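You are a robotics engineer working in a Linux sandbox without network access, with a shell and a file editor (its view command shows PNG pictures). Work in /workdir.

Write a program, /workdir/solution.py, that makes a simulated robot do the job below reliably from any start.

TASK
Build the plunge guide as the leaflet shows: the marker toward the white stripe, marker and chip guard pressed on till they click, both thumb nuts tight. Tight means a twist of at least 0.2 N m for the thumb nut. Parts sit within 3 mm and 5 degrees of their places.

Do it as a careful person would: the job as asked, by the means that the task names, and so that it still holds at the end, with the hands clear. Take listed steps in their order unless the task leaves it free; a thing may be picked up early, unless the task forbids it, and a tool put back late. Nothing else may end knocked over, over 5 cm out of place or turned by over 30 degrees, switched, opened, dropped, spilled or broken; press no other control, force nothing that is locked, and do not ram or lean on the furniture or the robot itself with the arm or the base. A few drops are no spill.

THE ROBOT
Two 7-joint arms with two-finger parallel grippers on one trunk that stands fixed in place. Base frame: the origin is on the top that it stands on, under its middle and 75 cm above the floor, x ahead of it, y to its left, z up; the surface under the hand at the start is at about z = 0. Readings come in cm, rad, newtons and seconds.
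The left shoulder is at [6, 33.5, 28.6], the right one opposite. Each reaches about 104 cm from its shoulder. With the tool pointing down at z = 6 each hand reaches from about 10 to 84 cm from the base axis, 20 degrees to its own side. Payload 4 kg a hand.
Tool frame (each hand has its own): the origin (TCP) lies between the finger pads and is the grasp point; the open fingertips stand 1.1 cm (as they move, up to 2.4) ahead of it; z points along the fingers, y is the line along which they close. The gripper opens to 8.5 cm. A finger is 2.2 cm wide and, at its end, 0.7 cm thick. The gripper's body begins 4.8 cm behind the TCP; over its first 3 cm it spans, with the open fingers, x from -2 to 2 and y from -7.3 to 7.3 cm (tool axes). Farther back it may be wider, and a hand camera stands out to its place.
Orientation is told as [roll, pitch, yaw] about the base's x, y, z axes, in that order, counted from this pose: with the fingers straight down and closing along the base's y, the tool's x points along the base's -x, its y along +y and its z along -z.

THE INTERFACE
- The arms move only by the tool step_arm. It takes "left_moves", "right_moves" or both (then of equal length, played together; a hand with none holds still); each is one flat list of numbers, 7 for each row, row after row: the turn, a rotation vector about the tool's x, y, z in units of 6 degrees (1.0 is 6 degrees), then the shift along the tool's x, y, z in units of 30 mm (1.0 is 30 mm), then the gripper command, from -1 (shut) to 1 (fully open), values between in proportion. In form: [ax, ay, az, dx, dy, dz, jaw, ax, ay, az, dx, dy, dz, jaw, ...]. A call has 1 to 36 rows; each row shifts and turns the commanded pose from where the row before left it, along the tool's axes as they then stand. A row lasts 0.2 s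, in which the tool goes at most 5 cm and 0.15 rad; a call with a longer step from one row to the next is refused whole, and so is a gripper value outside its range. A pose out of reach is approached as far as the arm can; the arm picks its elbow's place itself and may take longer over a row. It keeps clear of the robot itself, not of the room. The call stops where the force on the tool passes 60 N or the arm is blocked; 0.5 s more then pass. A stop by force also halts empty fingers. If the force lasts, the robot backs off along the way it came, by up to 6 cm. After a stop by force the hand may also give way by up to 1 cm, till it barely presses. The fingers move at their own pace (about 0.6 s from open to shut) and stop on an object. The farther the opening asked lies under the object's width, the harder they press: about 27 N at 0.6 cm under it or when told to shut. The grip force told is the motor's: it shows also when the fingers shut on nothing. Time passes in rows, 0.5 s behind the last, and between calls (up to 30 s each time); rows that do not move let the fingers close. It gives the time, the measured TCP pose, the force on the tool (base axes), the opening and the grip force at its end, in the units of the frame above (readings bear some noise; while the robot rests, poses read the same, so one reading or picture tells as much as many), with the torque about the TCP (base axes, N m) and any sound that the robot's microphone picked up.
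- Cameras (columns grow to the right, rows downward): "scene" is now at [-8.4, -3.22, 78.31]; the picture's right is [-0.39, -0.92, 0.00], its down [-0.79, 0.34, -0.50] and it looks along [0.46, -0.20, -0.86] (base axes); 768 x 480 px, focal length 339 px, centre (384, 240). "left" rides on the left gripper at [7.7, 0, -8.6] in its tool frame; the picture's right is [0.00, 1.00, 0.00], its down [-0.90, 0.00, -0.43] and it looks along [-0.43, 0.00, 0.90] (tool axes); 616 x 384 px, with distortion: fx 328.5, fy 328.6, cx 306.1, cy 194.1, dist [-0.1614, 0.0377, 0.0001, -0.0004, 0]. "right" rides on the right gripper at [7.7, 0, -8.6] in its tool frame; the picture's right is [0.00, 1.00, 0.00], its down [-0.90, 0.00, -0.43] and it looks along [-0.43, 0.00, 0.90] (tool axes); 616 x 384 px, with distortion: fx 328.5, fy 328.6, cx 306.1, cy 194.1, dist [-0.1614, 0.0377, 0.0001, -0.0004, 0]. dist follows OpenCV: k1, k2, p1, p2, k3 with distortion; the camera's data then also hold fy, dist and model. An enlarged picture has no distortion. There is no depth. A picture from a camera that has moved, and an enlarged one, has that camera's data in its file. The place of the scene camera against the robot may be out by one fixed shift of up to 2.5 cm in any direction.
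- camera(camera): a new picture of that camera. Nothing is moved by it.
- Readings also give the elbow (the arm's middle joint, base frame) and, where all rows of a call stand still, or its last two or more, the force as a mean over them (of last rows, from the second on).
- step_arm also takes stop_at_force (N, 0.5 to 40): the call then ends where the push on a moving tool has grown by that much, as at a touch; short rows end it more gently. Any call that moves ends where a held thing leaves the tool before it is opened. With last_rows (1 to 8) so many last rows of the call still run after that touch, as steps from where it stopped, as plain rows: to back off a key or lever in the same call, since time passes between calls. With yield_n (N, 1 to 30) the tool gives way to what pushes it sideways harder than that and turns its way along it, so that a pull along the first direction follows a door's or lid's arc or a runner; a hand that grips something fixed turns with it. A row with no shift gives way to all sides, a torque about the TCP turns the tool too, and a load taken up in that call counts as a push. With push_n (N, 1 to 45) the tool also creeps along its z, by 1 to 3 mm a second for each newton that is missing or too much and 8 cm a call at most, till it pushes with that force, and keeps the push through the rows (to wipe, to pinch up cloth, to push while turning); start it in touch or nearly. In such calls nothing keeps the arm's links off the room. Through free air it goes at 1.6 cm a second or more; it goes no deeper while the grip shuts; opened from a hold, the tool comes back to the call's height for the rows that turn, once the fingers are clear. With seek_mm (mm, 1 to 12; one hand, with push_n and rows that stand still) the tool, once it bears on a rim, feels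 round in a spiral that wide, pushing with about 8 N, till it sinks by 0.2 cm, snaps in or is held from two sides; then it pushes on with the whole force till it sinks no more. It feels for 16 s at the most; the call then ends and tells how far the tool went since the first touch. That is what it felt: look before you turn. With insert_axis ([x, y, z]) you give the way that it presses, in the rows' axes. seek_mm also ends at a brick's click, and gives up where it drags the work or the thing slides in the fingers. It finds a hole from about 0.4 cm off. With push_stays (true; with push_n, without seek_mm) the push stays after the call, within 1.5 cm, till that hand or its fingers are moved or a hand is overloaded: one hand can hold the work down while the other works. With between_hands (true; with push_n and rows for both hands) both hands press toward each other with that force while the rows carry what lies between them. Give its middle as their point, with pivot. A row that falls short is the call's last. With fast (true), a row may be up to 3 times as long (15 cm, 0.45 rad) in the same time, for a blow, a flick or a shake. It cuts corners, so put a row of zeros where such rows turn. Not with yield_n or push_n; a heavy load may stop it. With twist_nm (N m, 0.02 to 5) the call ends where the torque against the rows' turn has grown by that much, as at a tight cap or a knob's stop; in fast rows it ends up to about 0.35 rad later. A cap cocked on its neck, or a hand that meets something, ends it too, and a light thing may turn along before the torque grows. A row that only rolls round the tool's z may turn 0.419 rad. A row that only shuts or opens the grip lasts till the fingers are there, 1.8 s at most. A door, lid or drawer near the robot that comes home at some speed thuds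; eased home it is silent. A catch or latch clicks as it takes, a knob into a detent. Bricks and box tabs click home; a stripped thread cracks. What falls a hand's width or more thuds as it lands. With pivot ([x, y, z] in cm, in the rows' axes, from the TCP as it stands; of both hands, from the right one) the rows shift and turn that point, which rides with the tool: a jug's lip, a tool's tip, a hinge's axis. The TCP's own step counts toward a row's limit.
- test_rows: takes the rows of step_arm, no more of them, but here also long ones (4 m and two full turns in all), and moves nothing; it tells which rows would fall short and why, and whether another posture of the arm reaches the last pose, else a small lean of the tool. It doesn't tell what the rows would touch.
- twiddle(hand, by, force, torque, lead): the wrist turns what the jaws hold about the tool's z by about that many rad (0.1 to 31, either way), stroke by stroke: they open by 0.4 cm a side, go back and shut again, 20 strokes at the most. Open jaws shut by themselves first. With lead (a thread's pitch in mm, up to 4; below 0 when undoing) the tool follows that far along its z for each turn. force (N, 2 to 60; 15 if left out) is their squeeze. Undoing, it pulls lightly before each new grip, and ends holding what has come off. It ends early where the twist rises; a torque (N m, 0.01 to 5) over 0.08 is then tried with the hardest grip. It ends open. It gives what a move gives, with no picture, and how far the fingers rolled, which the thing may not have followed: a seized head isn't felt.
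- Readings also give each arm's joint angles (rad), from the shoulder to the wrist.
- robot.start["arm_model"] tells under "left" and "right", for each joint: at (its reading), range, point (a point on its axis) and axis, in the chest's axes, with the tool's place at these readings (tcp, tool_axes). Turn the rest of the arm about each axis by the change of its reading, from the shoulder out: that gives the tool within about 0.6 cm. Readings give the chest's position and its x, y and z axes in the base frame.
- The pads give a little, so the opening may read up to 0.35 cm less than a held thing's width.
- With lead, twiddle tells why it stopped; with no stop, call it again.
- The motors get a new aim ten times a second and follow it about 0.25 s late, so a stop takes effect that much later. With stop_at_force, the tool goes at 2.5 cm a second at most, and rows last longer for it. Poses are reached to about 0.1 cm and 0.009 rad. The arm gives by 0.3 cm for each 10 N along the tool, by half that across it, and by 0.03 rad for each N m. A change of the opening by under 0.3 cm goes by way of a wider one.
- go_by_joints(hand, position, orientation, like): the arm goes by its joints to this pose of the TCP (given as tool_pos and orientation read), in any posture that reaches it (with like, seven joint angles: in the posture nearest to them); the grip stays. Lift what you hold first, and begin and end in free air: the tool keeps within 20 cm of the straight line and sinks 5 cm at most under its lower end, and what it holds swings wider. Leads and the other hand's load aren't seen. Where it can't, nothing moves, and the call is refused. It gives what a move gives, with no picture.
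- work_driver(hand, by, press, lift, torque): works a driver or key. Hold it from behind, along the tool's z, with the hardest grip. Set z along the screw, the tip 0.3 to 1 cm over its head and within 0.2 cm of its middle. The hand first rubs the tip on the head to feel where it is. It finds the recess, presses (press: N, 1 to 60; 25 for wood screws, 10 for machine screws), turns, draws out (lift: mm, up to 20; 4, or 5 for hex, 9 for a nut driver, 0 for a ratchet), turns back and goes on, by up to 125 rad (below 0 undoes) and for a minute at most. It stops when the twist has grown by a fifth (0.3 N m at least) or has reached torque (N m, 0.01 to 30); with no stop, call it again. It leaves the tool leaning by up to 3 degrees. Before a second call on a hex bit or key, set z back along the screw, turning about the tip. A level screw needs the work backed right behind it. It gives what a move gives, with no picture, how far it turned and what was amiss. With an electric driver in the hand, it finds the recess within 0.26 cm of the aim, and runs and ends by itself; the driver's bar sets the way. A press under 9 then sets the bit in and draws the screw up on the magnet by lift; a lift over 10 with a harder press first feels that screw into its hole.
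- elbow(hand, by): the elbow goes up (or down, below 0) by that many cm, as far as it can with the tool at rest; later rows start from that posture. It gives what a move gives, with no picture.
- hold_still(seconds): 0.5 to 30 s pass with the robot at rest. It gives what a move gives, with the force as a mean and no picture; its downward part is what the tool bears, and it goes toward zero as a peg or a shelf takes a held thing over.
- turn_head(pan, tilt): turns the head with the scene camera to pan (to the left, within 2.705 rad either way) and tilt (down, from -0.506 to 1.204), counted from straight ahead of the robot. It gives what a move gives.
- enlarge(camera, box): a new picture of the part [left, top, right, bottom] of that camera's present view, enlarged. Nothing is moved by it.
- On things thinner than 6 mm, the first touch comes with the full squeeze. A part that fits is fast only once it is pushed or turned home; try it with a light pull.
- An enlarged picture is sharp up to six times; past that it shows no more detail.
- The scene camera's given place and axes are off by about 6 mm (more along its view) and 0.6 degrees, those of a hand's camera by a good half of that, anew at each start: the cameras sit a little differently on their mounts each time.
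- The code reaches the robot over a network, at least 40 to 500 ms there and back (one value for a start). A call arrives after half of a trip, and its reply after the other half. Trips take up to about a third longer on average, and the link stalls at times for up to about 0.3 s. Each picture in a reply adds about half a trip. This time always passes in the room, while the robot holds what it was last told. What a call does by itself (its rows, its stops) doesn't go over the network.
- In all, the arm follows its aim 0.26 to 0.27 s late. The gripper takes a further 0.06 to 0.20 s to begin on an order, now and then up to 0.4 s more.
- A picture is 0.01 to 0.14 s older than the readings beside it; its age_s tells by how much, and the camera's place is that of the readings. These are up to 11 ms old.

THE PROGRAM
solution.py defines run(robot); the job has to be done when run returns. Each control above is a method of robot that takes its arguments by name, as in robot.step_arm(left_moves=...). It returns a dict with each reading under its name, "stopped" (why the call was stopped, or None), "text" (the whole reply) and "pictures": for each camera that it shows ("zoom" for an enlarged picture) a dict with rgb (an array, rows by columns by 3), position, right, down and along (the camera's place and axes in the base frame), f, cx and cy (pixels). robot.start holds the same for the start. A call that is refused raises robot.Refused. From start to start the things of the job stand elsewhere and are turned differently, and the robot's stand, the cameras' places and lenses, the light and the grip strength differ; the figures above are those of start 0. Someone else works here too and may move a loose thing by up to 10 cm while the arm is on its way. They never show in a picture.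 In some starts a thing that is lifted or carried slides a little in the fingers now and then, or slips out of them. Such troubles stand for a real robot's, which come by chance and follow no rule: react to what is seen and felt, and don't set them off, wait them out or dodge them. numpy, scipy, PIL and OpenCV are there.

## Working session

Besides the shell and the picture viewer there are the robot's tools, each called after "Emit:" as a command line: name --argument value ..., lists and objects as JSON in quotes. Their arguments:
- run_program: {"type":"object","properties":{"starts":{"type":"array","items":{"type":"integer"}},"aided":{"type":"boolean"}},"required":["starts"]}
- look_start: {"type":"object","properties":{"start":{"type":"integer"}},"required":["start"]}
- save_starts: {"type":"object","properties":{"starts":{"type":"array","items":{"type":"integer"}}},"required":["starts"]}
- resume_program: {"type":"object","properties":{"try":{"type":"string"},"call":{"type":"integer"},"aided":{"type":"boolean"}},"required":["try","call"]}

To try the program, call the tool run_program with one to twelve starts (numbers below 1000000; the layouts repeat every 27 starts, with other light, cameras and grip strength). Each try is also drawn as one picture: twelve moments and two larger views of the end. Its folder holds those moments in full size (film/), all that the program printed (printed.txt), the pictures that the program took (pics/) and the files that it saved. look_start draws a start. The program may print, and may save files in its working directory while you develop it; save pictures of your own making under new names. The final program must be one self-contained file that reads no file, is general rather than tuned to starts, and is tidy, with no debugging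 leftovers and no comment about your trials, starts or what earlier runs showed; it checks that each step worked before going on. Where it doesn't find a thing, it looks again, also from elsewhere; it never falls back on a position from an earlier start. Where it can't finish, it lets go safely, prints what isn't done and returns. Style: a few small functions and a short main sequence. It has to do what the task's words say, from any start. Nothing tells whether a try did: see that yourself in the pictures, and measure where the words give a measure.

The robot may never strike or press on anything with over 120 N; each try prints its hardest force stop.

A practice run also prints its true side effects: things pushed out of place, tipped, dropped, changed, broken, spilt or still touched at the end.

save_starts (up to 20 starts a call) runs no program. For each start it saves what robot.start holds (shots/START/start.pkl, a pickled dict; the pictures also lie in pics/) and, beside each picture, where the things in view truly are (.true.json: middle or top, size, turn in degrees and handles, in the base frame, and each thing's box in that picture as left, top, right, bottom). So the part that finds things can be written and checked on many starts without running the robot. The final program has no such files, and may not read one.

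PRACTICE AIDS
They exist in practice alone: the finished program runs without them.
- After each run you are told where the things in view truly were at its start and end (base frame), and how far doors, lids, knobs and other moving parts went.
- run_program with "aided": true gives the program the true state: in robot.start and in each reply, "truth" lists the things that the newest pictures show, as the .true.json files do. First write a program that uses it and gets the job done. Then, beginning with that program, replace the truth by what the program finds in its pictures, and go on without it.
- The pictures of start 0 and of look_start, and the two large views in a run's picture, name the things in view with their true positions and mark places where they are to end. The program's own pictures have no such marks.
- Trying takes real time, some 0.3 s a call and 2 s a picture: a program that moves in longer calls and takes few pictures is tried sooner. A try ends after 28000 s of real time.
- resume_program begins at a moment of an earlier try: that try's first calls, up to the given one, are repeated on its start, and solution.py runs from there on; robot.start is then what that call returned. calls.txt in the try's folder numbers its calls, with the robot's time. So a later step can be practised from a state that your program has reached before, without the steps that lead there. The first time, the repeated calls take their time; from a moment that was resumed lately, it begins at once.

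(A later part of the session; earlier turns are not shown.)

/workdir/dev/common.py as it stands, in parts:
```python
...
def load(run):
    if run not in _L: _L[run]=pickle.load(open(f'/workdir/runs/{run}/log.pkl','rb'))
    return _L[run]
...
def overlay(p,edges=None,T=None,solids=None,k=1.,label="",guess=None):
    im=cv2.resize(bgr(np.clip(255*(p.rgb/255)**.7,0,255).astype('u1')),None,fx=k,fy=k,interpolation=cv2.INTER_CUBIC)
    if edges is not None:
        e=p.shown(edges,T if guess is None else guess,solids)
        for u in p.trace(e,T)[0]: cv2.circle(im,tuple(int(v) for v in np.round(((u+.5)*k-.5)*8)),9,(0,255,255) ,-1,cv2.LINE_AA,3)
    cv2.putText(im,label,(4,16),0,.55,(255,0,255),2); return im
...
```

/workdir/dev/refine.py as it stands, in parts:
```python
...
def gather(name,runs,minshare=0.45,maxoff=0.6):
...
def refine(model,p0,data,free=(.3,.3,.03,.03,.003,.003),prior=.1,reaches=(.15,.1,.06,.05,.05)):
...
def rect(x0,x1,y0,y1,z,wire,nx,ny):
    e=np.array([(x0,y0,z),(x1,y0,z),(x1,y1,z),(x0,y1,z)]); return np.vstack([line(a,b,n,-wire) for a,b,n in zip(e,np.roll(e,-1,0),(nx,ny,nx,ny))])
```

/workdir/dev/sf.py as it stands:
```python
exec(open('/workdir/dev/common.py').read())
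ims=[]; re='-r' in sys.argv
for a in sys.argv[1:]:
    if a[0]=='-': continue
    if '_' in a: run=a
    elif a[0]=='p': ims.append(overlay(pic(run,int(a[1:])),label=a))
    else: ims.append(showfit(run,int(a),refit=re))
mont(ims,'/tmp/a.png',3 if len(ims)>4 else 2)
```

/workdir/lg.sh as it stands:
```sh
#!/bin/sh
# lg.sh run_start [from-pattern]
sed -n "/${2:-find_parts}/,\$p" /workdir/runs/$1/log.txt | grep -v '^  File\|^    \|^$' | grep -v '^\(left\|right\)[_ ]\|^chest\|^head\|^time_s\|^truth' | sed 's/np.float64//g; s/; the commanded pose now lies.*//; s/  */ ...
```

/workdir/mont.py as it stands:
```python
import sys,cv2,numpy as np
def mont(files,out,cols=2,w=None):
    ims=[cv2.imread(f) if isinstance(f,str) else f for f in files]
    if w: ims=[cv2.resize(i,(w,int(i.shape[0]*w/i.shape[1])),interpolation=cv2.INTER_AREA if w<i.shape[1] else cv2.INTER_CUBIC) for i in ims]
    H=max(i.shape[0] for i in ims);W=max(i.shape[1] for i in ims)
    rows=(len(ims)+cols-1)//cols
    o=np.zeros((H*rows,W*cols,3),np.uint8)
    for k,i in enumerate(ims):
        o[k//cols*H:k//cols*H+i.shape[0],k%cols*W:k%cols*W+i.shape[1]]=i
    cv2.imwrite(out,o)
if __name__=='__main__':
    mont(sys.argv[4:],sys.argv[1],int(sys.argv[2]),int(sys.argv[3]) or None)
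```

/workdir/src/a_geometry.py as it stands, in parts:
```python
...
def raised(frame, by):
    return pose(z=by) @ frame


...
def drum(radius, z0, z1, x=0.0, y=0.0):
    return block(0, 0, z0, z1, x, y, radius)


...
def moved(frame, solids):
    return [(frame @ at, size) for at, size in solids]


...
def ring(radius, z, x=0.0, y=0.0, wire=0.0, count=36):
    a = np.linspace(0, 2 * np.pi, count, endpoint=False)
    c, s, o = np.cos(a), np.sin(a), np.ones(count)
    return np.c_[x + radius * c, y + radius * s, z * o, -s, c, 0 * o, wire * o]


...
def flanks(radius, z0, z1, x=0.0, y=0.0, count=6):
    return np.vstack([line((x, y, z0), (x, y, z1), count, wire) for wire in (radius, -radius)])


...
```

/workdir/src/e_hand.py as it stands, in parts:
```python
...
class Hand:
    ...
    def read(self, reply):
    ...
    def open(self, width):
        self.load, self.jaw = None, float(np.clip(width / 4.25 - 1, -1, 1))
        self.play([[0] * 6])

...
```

```bash
cd /workdir && sed -n '/plan carriage/,$p' runs/011_start12/log.txt | sed 's/np.float64//g; s/; the commanded pose now lies.*//; s/  */ /g; s/^\[\([0-9]*\) [0-9]*s\]/\1/; s/ cpu.*//; s/ at \[[^]]*\]//' | cut -c1-330 | grep -v "plan\|find_parts"; echo; ./lg.sh 011_start2 "fit#0" 220 | head -12
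```

```text
138 fit#45 carriage l 0.82 d [-0.01 0.03 0. ] [0. 0. 0.] true-off [-0.06 0.06 0. ] tilt 0 yaw -0.6
143 fit#46 carriage l 0.85 d [-0.01 0.01 0. ] [ 0. 0. -0.1] true-off [-0.03 0.01 0. ] tilt 0 yaw 0.3
144 take left carriage done w 4.01 q [-1.4 0.6 -0. 1.7 0. 0.8 -0.3]
147 fit#47 base l 0.93 d [-0.02 -0.03 0. ] [ 0. 0. -0.] true-off [-0.01 0.03 0. ] tilt 0 yaw -0.1
149 fit#48 carriage l 0.91 d [0.07 0.09 0.1 ] [ 0. -0.4 0. ] true-off [ 0.03 -0.03 0.14] tilt 0 yaw 0.1
149 fit#49 carriage l 0.70 d [0.15 0.05 0.21] [-0.1 -1.7 -0.2] true-off [ 0.03 0.16 -0.05] tilt 0 yaw -0.1
154 lower left done True off [ 0.04 -0.06 0.49] (0.5,)
159 fit#50 carriage l 0.72 d [0. 0.02 0.11] [0. 0. 0.] true-off [0.03 0. 0.11] tilt 0 yaw -0.1
159 put left done w 4.88 q [-0.9 0.2 -0.1 1.9 0. 1. 0.7]
162 fit#51 marker l 0.78 d [0.06 0.03 0. ] [0. 0. 0.] true-off [ 0.01 -0.06 -0.02] tilt 0
166 take left marker TROUBLE the fingers missed the marker
171 fit#52 marker r 0.77 d [-0. -0.02 0. ] [0. 0. 0.] true-off [-0.07 -0.02 -0.02] tilt 0
175 fit#53 marker l 0.84 d [0.03 0.01 0. ] [0. 0. 0.] true-off [-0.01 0.03 -0.02] tilt 0
180 fit#54 marker l 0.81 d [-0. 0.01 0. ] [0. 0. 0.] true-off [-0.02 0.02 -0.02] tilt 0
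181 take left marker done w 1.9 q [-1.3 1.1 -0. 0.5 0. 1.5 -0. ]
184 fit#55 base l 0.88 d [0.02 0.01 0. ] [ 0. 0. -0.] true-off [-0.01 0.01 0. ] tilt 0 yaw -0.1
186 fit#56 marker l 0.86 d [ 0.02 0.04 -0.01] [ 0. -0.7 -0. ] true-off [ 0.01 -0.01 -0.03] tilt 0
186 fit#57 marker l 0.87 d [ 0.03 0.04 -0.09] [ 0. 1.4 -0. ] true-off [ 0.02 -0.01 -0.01] tilt 0
189 > step_arm stopped in row 8 (left hand): F
190 > step_arm heard: snap
190 press left done 8 z 11.93
190 click_on left done True off [ 0.08 -0.04 0.09] ()
195 fit#58 marker l 0.79 d [-0.03 0.01 -0.03] [0. 0. 0.] true-off [-0.12 0.01 -0.26] tilt 0
195 put left done w 2.81 q [-1.1 0.2 -0. 2. 0. 1. -0.9]
199 fit#59 bearing r 1.00 d [-0.04 -0.03 0. ] [0. 0. 0.] true-off [0.05 0. 0. ] tilt 0
204 fit#60 bearing r 0.99 d [-0. -0.01 0. ] [0. 0. 0.] true-off [0.04 0.01 0. ] tilt 0
205 take right bearing done w 3.16 q [ 1.3 1.1 0. 0.6 -0. 1.4 0. ]
207 fit#61 base r 0.89 d [-0.01 -0.01 0. ] [0. 0. 0.] true-off [0.04 0.01 0. ] tilt 0 yaw -0.1
209 fit#62 bearing r 0.98 d [-0.04 -0.01 0. ] [ 0. -0.4 0. ] true-off [ 0.02 -0.02 0.05] tilt 0
209 fit#63 bearing r 0.97 d [-0.1 -0.01 0.08] [ 0. 1.5 -0. ] true-off [ 0. -0.03 0.03] tilt 0
213 lower right done True off [-0.01 -0.02 0.01] (0,)
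218 fit#64 bearing r 1.00 d [-0.02 0.02 -0.03] [0. 0. 0.] true-off [ 0.07 -0.1 -0.03] tilt 0
218 put right done w 4.12 q [ 1.1 0.3 -0. 1.8 0. 1.1 0.5]
222 fit#65 spindle l 0.69 d [ 0.01 -0.02 -0. ] [0. 0. 0.] true-off [-0.03 0.05 0. ] tilt 1
227 fit#66 spindle l 0.69 d [-0. 0.02 0. ] [0. 0. 0.] true-off [-0.03 0.04 0. ] tilt 1
228 take left spindle done w 1.02 q [ 0. 0.1 0. 2. -0. 1. 0. ]
232 fit#67 base l 0.81 d [-0. 0.02 0. ] [ 0. 0. -0.] true-off [0. 0.01 0. ] tilt 0 yaw -0.1
235 fit#68 spindle l 0.66 d [-0.22 -0.01 0.19] [ 0. 0.3 -0. ] true-off [ 0.13 -0.11 0.17] tilt 0
235 fit#69 spindle l 0.73 d [ 0.03 -0. 0.02] [ 0. -0.2 0. ] true-off [ 0.12 -0.11 0.4 ] tilt 0
240 > step_arm stopped in row 5 (left hand): F
241 > step_arm the left tool went since the first touch: [0.19, -0.1, -0.1]
241 press left done 12 z 16.75
241 lower left done False off [ 0.22 -0.2 0.46] (0,)
244 fit#70 base l 0.92 d [ 0.03 -0.02 0. ] [0. 0. 0.1] true-off [-0.01 0.03 0. ] tilt 0 yaw -0.0
246 fit#71 spindle l 0.69 d [ 0.14 -0.01 -0. ] [-0.2 -0.5 -0. ] true-off [ 0.06 -0.17 0.37] tilt 0
246 fit#72 spindle l 0.72 d [0.07 0. 0.07] [-0. -0.4 -0. ] true-off [ 0.06 -0.16 0.14] tilt 0
251 > step_arm stopped in row 5 (left hand): F
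252 > step_arm the left tool went since the first touch: [0.19, 0.09, -0.09]
252 press left done 12 z 16.66
252 lower left done False off [ 0.17 -0.08 0.37] (0,)
256 fit#73 base l 0.87 d [0.03 0. 0. ] [0. 0. 0.1] true-off [-0. 0.06 0. ] tilt 0 yaw 0.0
258 fit#74 spindle l 0.69 d [ 0.05 -0.01 -0.04] [-0. -0.1 -0. ] true-off [ 0.06 -0.09 0.17] tilt 1
258 fit#75 spindle l 0.70 d [0.03 0.01 0.04] [ 0. -0.2 0. ] true-off [ 0.14 -0.22 0.36] tilt 1
264 > step_arm the left tool went since the first touch: [-0.13, 0.17, -0.09]
264 press left done 12 z 16.55
264 lower left done True off [ 0.01 -0.04 0.26] (0,)
269 fit#76 spindle l 0.81 d [-0.02 0.02 0.19] [0. 0. 0.] true-off [-0. 0.03 0.09] tilt 0
269 put left done w 1.88 q [-0.9 0.1 -0.1 1.9 0. 1. -0.1]
272 fit#77 bridge l 0.98 d [ 0.01 -0.01 0. ] [0. 0. 0.] true-off [-0.06 0.03 0. ] tilt 0 yaw 179.8
277 fit#78 bridge l 0.84 d [0.01 0.02 0. ] [ 0. 0. -0.2] true-off [-0.06 0.05 0. ] tilt 0 yaw 179.6
278 take left bridge done w 3.41 q [-1.3 1. 0. 0.9 0. 1.3 -0.8]
280 fit#79 base l 0.90 d [0.01 0.01 0. ] [ 0. 0. -0.] true-off [0. 0.05 0. ] tilt 0 yaw 0.0
282 fit#80 bridge l 0.85 d [-0.08 -0.03 0.02] [-0. 0.6 0.1] true-off [ 0.01 -0.02 0.07] tilt 0 yaw -179.8
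282 fit#81 bridge l 0.83 d [ 0.01 -0.03 0.03] [-0. 0.8 0. ] true-off [-0. -0.03 0.08] tilt 0 yaw -179.8
286 lower left done True off [-0.01 -0.02 0.01] (0,)
291 fit#82 bridge l 0.90 d [ 0.01 0.02 -0. ] [0. 0. 0.] true-off [-0.01 -0.04 -0. ] tilt 0 yaw -180.0
291 put left done w 4.28 q [-0.9 0.2 -0.1 1.9 0. 1.1 0.7]
294 fit#83 thumb nut l 1.00 d [ 0.04 -0.02 0. ] [0. 0. 0.] true-off [0. 0.05 0. ] tilt 0
299 fit#84 thumb nut l 0.99 d [-0.02 -0.02 0. ] [0. 0. 0.] true-off [ 0.01 -0. 0. ] tilt 0
300 take left thumb nut done w 2.64 q [-1.1 0.8 0. 1.3 0. 1. -0.1]
302 fit#85 base l 0.89 d [-0.01 -0.03 0. ] [ 0. 0. -0.1] true-off [0.02 0.01 0. ] tilt 0 yaw -0.1
304 fit#86 thumb nut l 1.00 d [-0.04 -0.02 0.1 ] [-0. -0.1 -0. ] true-off [ 0.03 -0.07 0.11] tilt 0
304 fit#87 thumb nut l 0.99 d [ 0.2 -0.02 -0.18] [-0. -1.2 -0. ] true-off [ 0.01 -0.17 0.22] tilt 0
307 > step_arm stopped in row 6 (left hand): F
308 > twiddle fingers rolled: 14.486 | strokes: 6
309 > twiddle fingers rolled: 13.963 | strokes: 5
310 > twiddle fingers rolled: 8.727 | strokes: 5 | stopped: the twist at the wrist rose to the torque asked for
310 screw_on left done True off [-0.15 0.15 -0.03] ()
317 fit#88 thumb nut l 0.91 d [ 0.05 -0.01 0.02] [0. 0. 0.] true-off [-0.01 -0.03 0.02] tilt 0
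317 put left done w 3.61 q [-1.2 -0.1 0. 2.1 -0. 1.1 2.7]
321 fit#89 thumb nut l 0.91 d [0.01 0.01 0. ] [0. 0. 0.] true-off [-0.05 0.01 0. ] tilt 0
326 fit#90 thumb nut l 1.00 d [ 0.01 -0.01 0. ] [0. 0. 0.] true-off [-0.03 0.02 0. ] tilt 0
327 take left thumb nut done w 2.7 q [-1. 0.7 -0. 1.6 0. 0.9 0. ]
330 fit#91 base l 0.86 d [-0.01 -0.07 0. ] [ 0. 0. -0.1] true-off [ 0.06 -0.04 0. ] tilt 0 yaw -0.2
332 fit#92 thumb nut l 1.00 d [-0.1 -0.01 0.07] [-0. 0.2 0. ] true-off [-0.03 -0.08 0.08] tilt 0
332 fit#93 thumb nut l 1.00 d [ 0.16 -0.01 -0.14] [-0. -1.1 -0. ] true-off [-0.05 -0.16 0.17] tilt 0
335 > step_arm stopped in row 6 (left hand): F
336 > twiddle fingers rolled: 15.882 | strokes: 6
337 > twiddle fingers rolled: 15.708 | strokes: 6
338 > twiddle fingers rolled: 7.575 | strokes: 5 | stopped: the twist at the wrist rose to the torque asked for
338 screw_on left done True off [-0.16 0.03 0.34] ()
343 fit#94 thumb nut l 0.96 d [-0.03 0.02 0.03] [0. 0. 0.] true-off [-0.03 -0.07 0.03] tilt 0
343 put left done w 3.63 q [-0.3 0.5 -1.2 1.7 0.5 1.3 2. ]
344 END real 1311

[9 24s] fit#0 base l 0.66 at [23.44 -1.64 0. ] d [0. 0.03 0. ] [0. 0. 0.2] true-off [-0.06 0.06 0. ] tilt 0 yaw -0.5
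[10 24s] fit#1 base r 0.60 at [23.83 -2.41 0. ] d [0.04 0.01 0. ] [ 0. 0. -0.1] true-off [ 0.33 -0.71 0. ] tilt 0 yaw 0.0
[11 24s] fit#2 base r 0.43 at [25.08 -2.55 0. ] d [ 0.05 -0. 0. ] [0. 0. 0.2] true-off [ 1.58 -0.85 0. ] tilt 0 yaw 177.4
[12 24s] fit#3 base l 0.36 at [24.72 -1.91 0. ] d [-0.11 0.01 0. ] [ 0. 0. -0.2] true-off [ 1.22 -0.21 0. ] tilt 0 yaw -179.7
[14 32s] fit#4 base l 0.99 at [23.48 -1.69 -0.08] d [ 0.05 0.05 -0.08] [ 0.4 -0.2 0.1] true-off [-0.08 0.05 -0.08] tilt 0 yaw -0.4
[18 41s] fit#5 base l 0.94 at [23.53 -1.72 -0.11] d [ 0.07 -0.05 -0.11] [-0. -0.5 0.1] true-off [ 0.04 0.05 -0.11] tilt 0 yaw -0.4
[22 50s] fit#6 base l 0.88 at [23.49 -1.83 -0.16] d [ 0.04 -0.07 -0.16] [-0.4 -0.2 0.1] true-off [ 0.06 -0.12 -0.16] tilt 0 yaw -0.4
[23 54s] calibrate left done (array([ 0.24, -0.13, -0.14]), array([-0.005, -0.004, -0.003])) cpu 1.1
[25 61s] fit#7 base r 0.95 at [23.6 -1.67 -0.75] d [ 0.06 -0.03 -0.75] [-0.3 -0.1 -0.4] true-off [ 0.16 0.04 -0.75] tilt 0 yaw 0.0
[27 66s] fit#8 base r 0.76 at [23.78 -1.52 -0.04] d [ 0.04 -0.02 -0.04] [0.3 0.1 0.4] true-off [ 0.23 0.17 -0.04] tilt 0 yaw 0.0
[29 71s] fit#9 base r 0.69 at [23.61 -1.73 0.07] d [-0.04 -0.02 0.07] [0.3 0. 0.3] true-off [ 0.07 -0.03 0.07] tilt 0 yaw -0.0
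[30 77s] calibrate right done (array([-0.02, 0.33, -0.16]), array([ 0.006, -0.002, 0.004])) cpu 0.9
```

View /workdir/runs/011_start12/film.png

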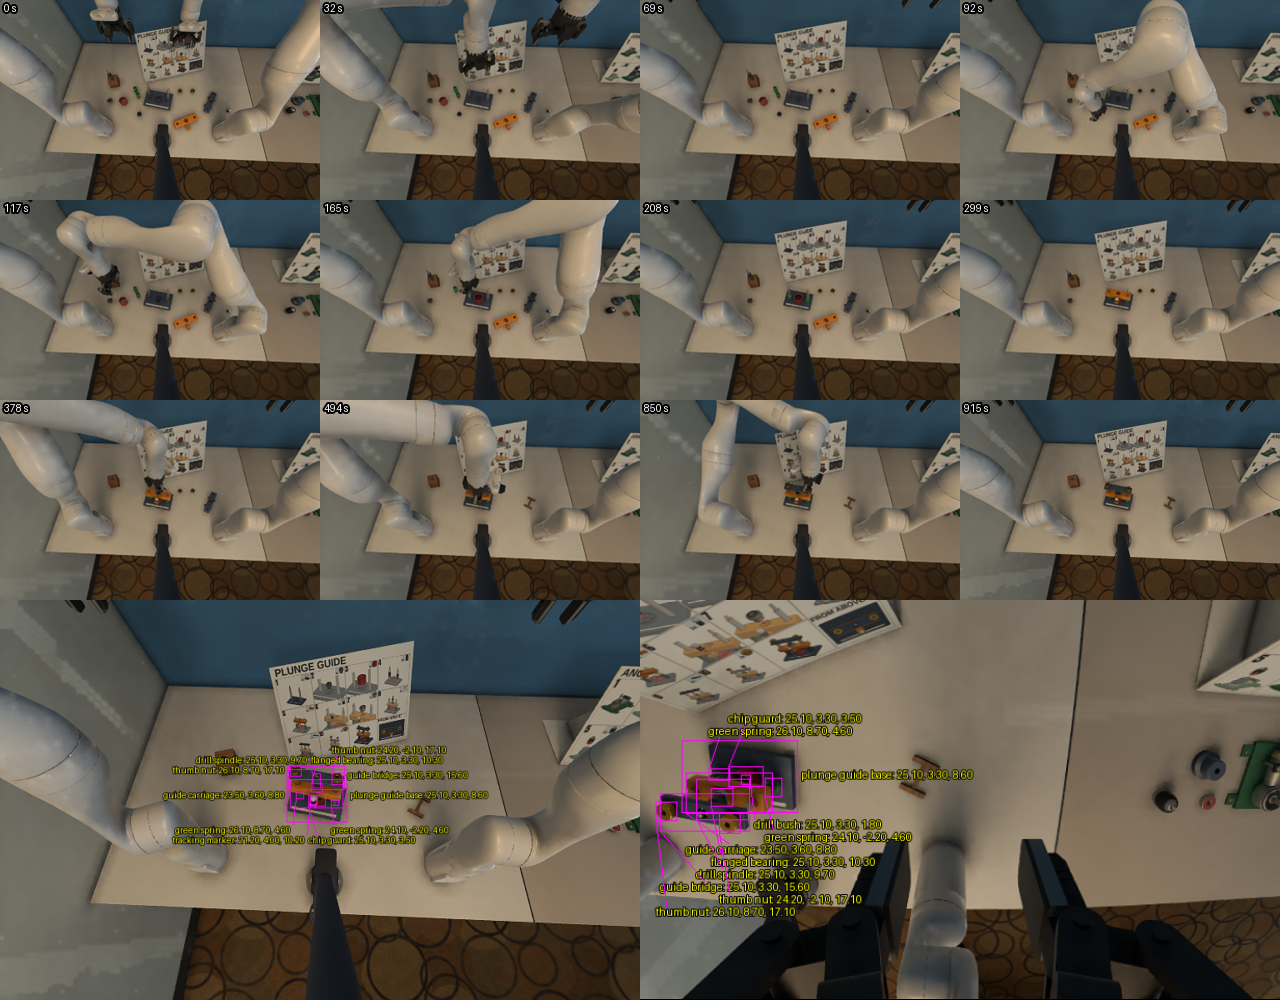

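```bash
cd /workdir && python3 - <<'E'
exec(open('/workdir/dev/common.py').read())
D=load('011_start12')
for i in (51,52,54): print(D['fits'][i]['T'][:3,3])
for c in D['calls'][161:168]: print(c[0],c[1],c[2].get('left_tool_pos'),c[2].get('left_grip_width'),c[2].get('left_ft_force'),c[2].get('time_s'))
print(D['calls'][309][2]['text'][-300:]); print({k:v for k,v in D['calls'][309][2].items() if not k.startswith(('right_','chest','text','truth'))})
E
python3 dev/sf.py 011_start12 65 66 68 76 86 58
```

```text
[ 19.507 -39.763   0.   ]
[ 21.234 -34.916   0.   ]
[ 21.279 -34.877   0.   ]
enlarge {'camera': 'left', 'box': [250, 164, 357, 230]} None None None None
step_arm {'left_moves': 2} [19.69, -39.45, 6.9] 3.51 [1.0, 0.3, 0.1] 250.1
step_arm {'left_moves': 7, 'stop_at_force': 6} [19.68, -39.62, 3.71] 3.51 [0.2, 0.4, 0.6] 252.1
step_arm {'left_moves': 1} [19.6, -39.61, 3.69] 3.51 [0.3, 0.4, 0.2] 252.8
step_arm {'left_moves': 1} [19.61, -39.6, 3.68] 0.0 [-0.4, 0.1, -0.2] 253.8
step_arm {'left_moves': 1} [19.61, -39.6, 3.67] 2.85 [-0.2, 0.4, 1.5] 254.8
step_arm {'left_moves': 6} [19.5, -39.64, 13.55] 2.85 [-0.4, 0.1, -0.9] 256.6
.11, 0.061, 1.119, -0.01, 1.918, 0.122]
right_elbow: [10.57, -33.94, 70.46]
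chest position: [0.0, -0.02, 28.59]
chest axes: [[1.0, 0.0, 0.0], [0.0, 1.0, 0.0], [0.0, 0.0, 1.0]]
head pan, tilt: [0.049, 1.159]
fingers rolled: 8.727
strokes: 5
stopped: the twist at the wrist rose to the torque asked for
{'stopped': 'the twist at the wrist rose to the torque asked for', 'time_s': 677.5, 'left_tool_pos': [26.06, 8.73, 18.84], 'left_orientation': [-0.016, -0.007, -0.828], 'left_ft_force': [-0.4, 1.5, -0.4], 'left_mean force': [0.29, -0.18, -0.25], 'left_ft_torque': [0.01, 0.02, 0.01], 'left_grip_width': 3.96, 'left_gripper_force': 0.0, 'left_joint angles': [-0.143, 0.681, -1.539, 2.072, 0.749, 1.152, 2.234], 'left_elbow': [31.47, 37.84, 61.72], 'head pan, tilt': [0.049, 1.159], 'fingers rolled': 8.727, 'strokes': 5}
```

View /tmp/a.png

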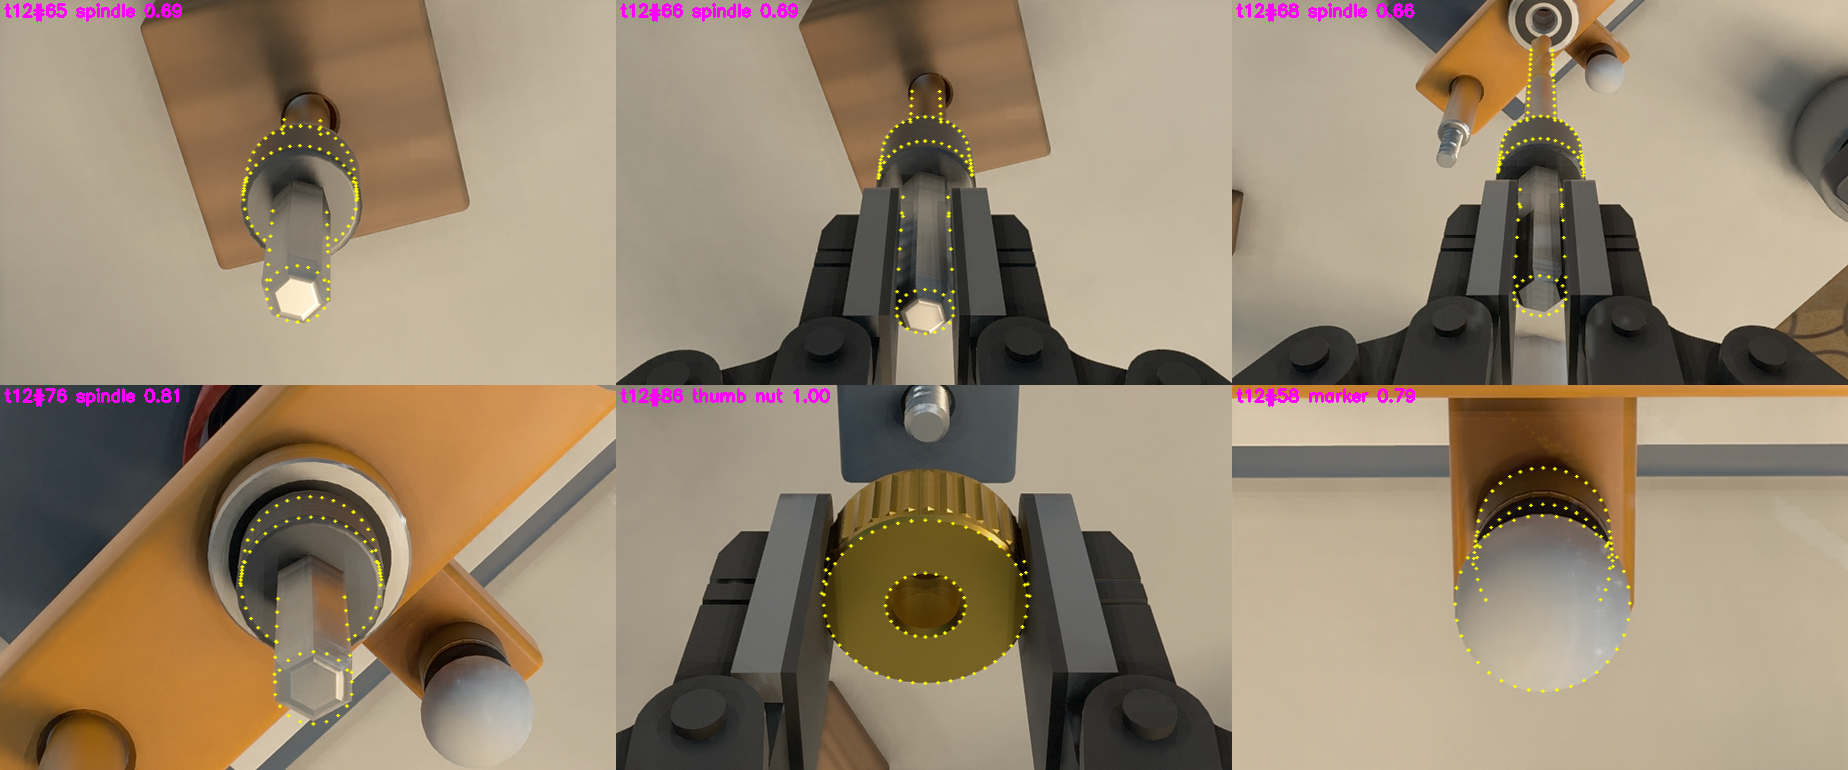

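```bash
cd /workdir && cat > /tmp/r4.py <<'E'
exec(open('/workdir/dev/refine.py').read())
R=['011_start12','010_start12']
def table(name): return [x for x in gather(name,R) if x[2]['spread'][0]==.4]
F=(.3,.3,.01,.03,.002,.002)
d=[x for x in gather('spindle',R[:1]) if x[1] in (65,66,68,76)]
d[2][2]['T']=d[2][2]['guess']; d[3][2]['T']=raised(d[3][2]['guess'],.1)
for x in d: x[2]['solids']=[s for s in x[2]['solids'][:-3]] if x[1]!=76 else x[2]['solids'][:-1]
for x in d: x[2]['solids']+=moved(x[2]['T'],[drum(.36,0,9),drum(1.0,9.05,10.1),drum(.4,10,14.3)])
m=lambda rt,zt,rc,zb,rs,rh,rf,tip:[ring(rt,zt),flanks(rc,9.1,10.1),ring(rc,zb),flanks(rs,1,9,count=16),ring(rh,14.4,count=18),flanks(rf,10.6,14.2),ring(tip,.1,count=16)]
E,Ts=refine(m,dict(rt=1.03,zt=10.2,rc=1.08,zb=9.0,rs=.45,rh=.36,rf=.5,tip=.35),d,free=(.3,.3,.02,.01,.02,.02))
mont([overlay(d[j][3],E,Ts[j],d[j][2]['solids'],k=2)[:700,340:900] for j in range(4)],'/tmp/a.png',4)
print('nut'); refine(lambda r,h,f:[ring(r,1.8,count=48),ring(h,1.8,count=24),flanks(f,.7,1.7,count=4)],dict(r=1.3,h=.51,f=1.35),table('thumb nut'),F)
print('marker'); refine(lambda zc,r,rs,rb,rr,zr:[ring(0,zc,wire=r),flanks(rs,.1,1.2),ring(rb,.02),ring(rr,zr)],dict(zc=2.42,r=.95,rs=.8,rb=.79,rr=.76,zr=1.2),table('marker'),F)
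print('bush'); refine(lambda a,b,c,d:[ring(a,2.8),ring(b,2.8,count=24),flanks(c,1.5,2.7),ring(d,1.42)],dict(a=1.3,b=.585,c=1.35,d=1.33),table('drill bush'),F)
print('guard'); refine(lambda a,b,c,d:[ring(a,3.4,count=48),ring(b,3.4,count=48),flanks(c,.1,3.3),ring(d,0)],dict(a=2.43,b=2.24,c=2.45,d=2.44),table('chip guard'),F)
print('bearing'); refine(lambda a,b,c,d,e,g:[ring(a,2.4),ring(b,2.4),ring(c,2.4),ring(d,2.4),flanks(e,1.3,2.3),ring(g,1.22)],dict(a=1.55,b=1.28,c=.79,d=.634,e=1.6,g=1.58),table('bearing'),F)
print('bridge'); refine(lambda r,rp,hx,hy,w,bx,by:[ring(r,1.2),ring(rp,1.2,-5.5),ring(rp,1.2,5.5),rect(-hx+w,hx-w,-hy+w,hy-w,1.2-w,w,22,5),rect(-bx,bx,-by,by,.05,0,9,4)],dict(r=.96,rp=.48,hx=7.3,hy=1.7,w=.1,bx=7.27,by=1.67),table('bridge'),F)
E
python3 /tmp/r4.py
```

```text
4 views {'rt': (1.049, 0.007), 'zt': (10.278, 0.039), 'rc': (1.102, 0.006), 'zb': (9.018, 0.046), 'rs': (0.499, 0.013), 'rh': (0.349, 0.006), 'rf': (0.503, 0.007), 'tip': (0.384, 0.037)}
share [0.79 0.88 0.83 0.94] 
groups [0.77, 0.98, 0.92, 0.71, 0.87, 0.86, 0.91]
nut
8 views {'r': (1.304, 0.002), 'h': (0.514, 0.003), 'f': (1.311, 0.008)}
share [1.   0.96 0.99 1.   0.9  1.   1.   0.99] 
groups [0.97, 0.99, 0.99]
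marker
6 views {'zc': (2.374, 0.022), 'r': (0.949, 0.003), 'rs': (0.793, 0.007), 'rb': (0.8, 0.008), 'rr': (0.796, 0.007), 'zr': (1.128, 0.029)}
share [0.91 0.83 0.87 0.9  0.98 0.52] 
groups [0.88, 0.81, 0.88, 0.75]
bush
6 views {'a': (1.307, 0.003), 'b': (0.585, 0.004), 'c': (1.371, 0.006), 'd': (1.346, 0.005)}
share [0.95 0.99 0.97 0.95 0.99 0.98] 
groups [0.98, 0.98, 0.97, 0.96]
guard
6 views {'a': (2.437, 0.004), 'b': (2.236, 0.004), 'c': (2.454, 0.014), 'd': (2.455, 0.007)}
share [0.93 0.96 0.99 0.94 0.96 0.95] 
groups [0.98, 0.94, 0.92, 0.95]
bearing
4 views {'a': (1.552, 0.005), 'b': (1.277, 0.005), 'c': (0.803, 0.005), 'd': (0.634, 0.005), 'e': (1.583, 0.015), 'g': (1.582, 0.008)}
share [1.   1.   0.98 0.99] 
groups [1.0, 1.0, 1.0, 0.98, 0.96, 0.98]
bridge
4 views {'r': (0.95, 0.007), 'rp': (0.465, 0.005), 'hx': (7.303, 0.014), 'hy': (1.711, 0.008), 'w': (0.261, 0.035), 'bx': (7.27, 0.018), 'by': (1.663, 0.021)}
share [0.9  0.97 0.88 0.91] 
groups [0.97, 0.91, 0.92, 0.88, 0.93]
```

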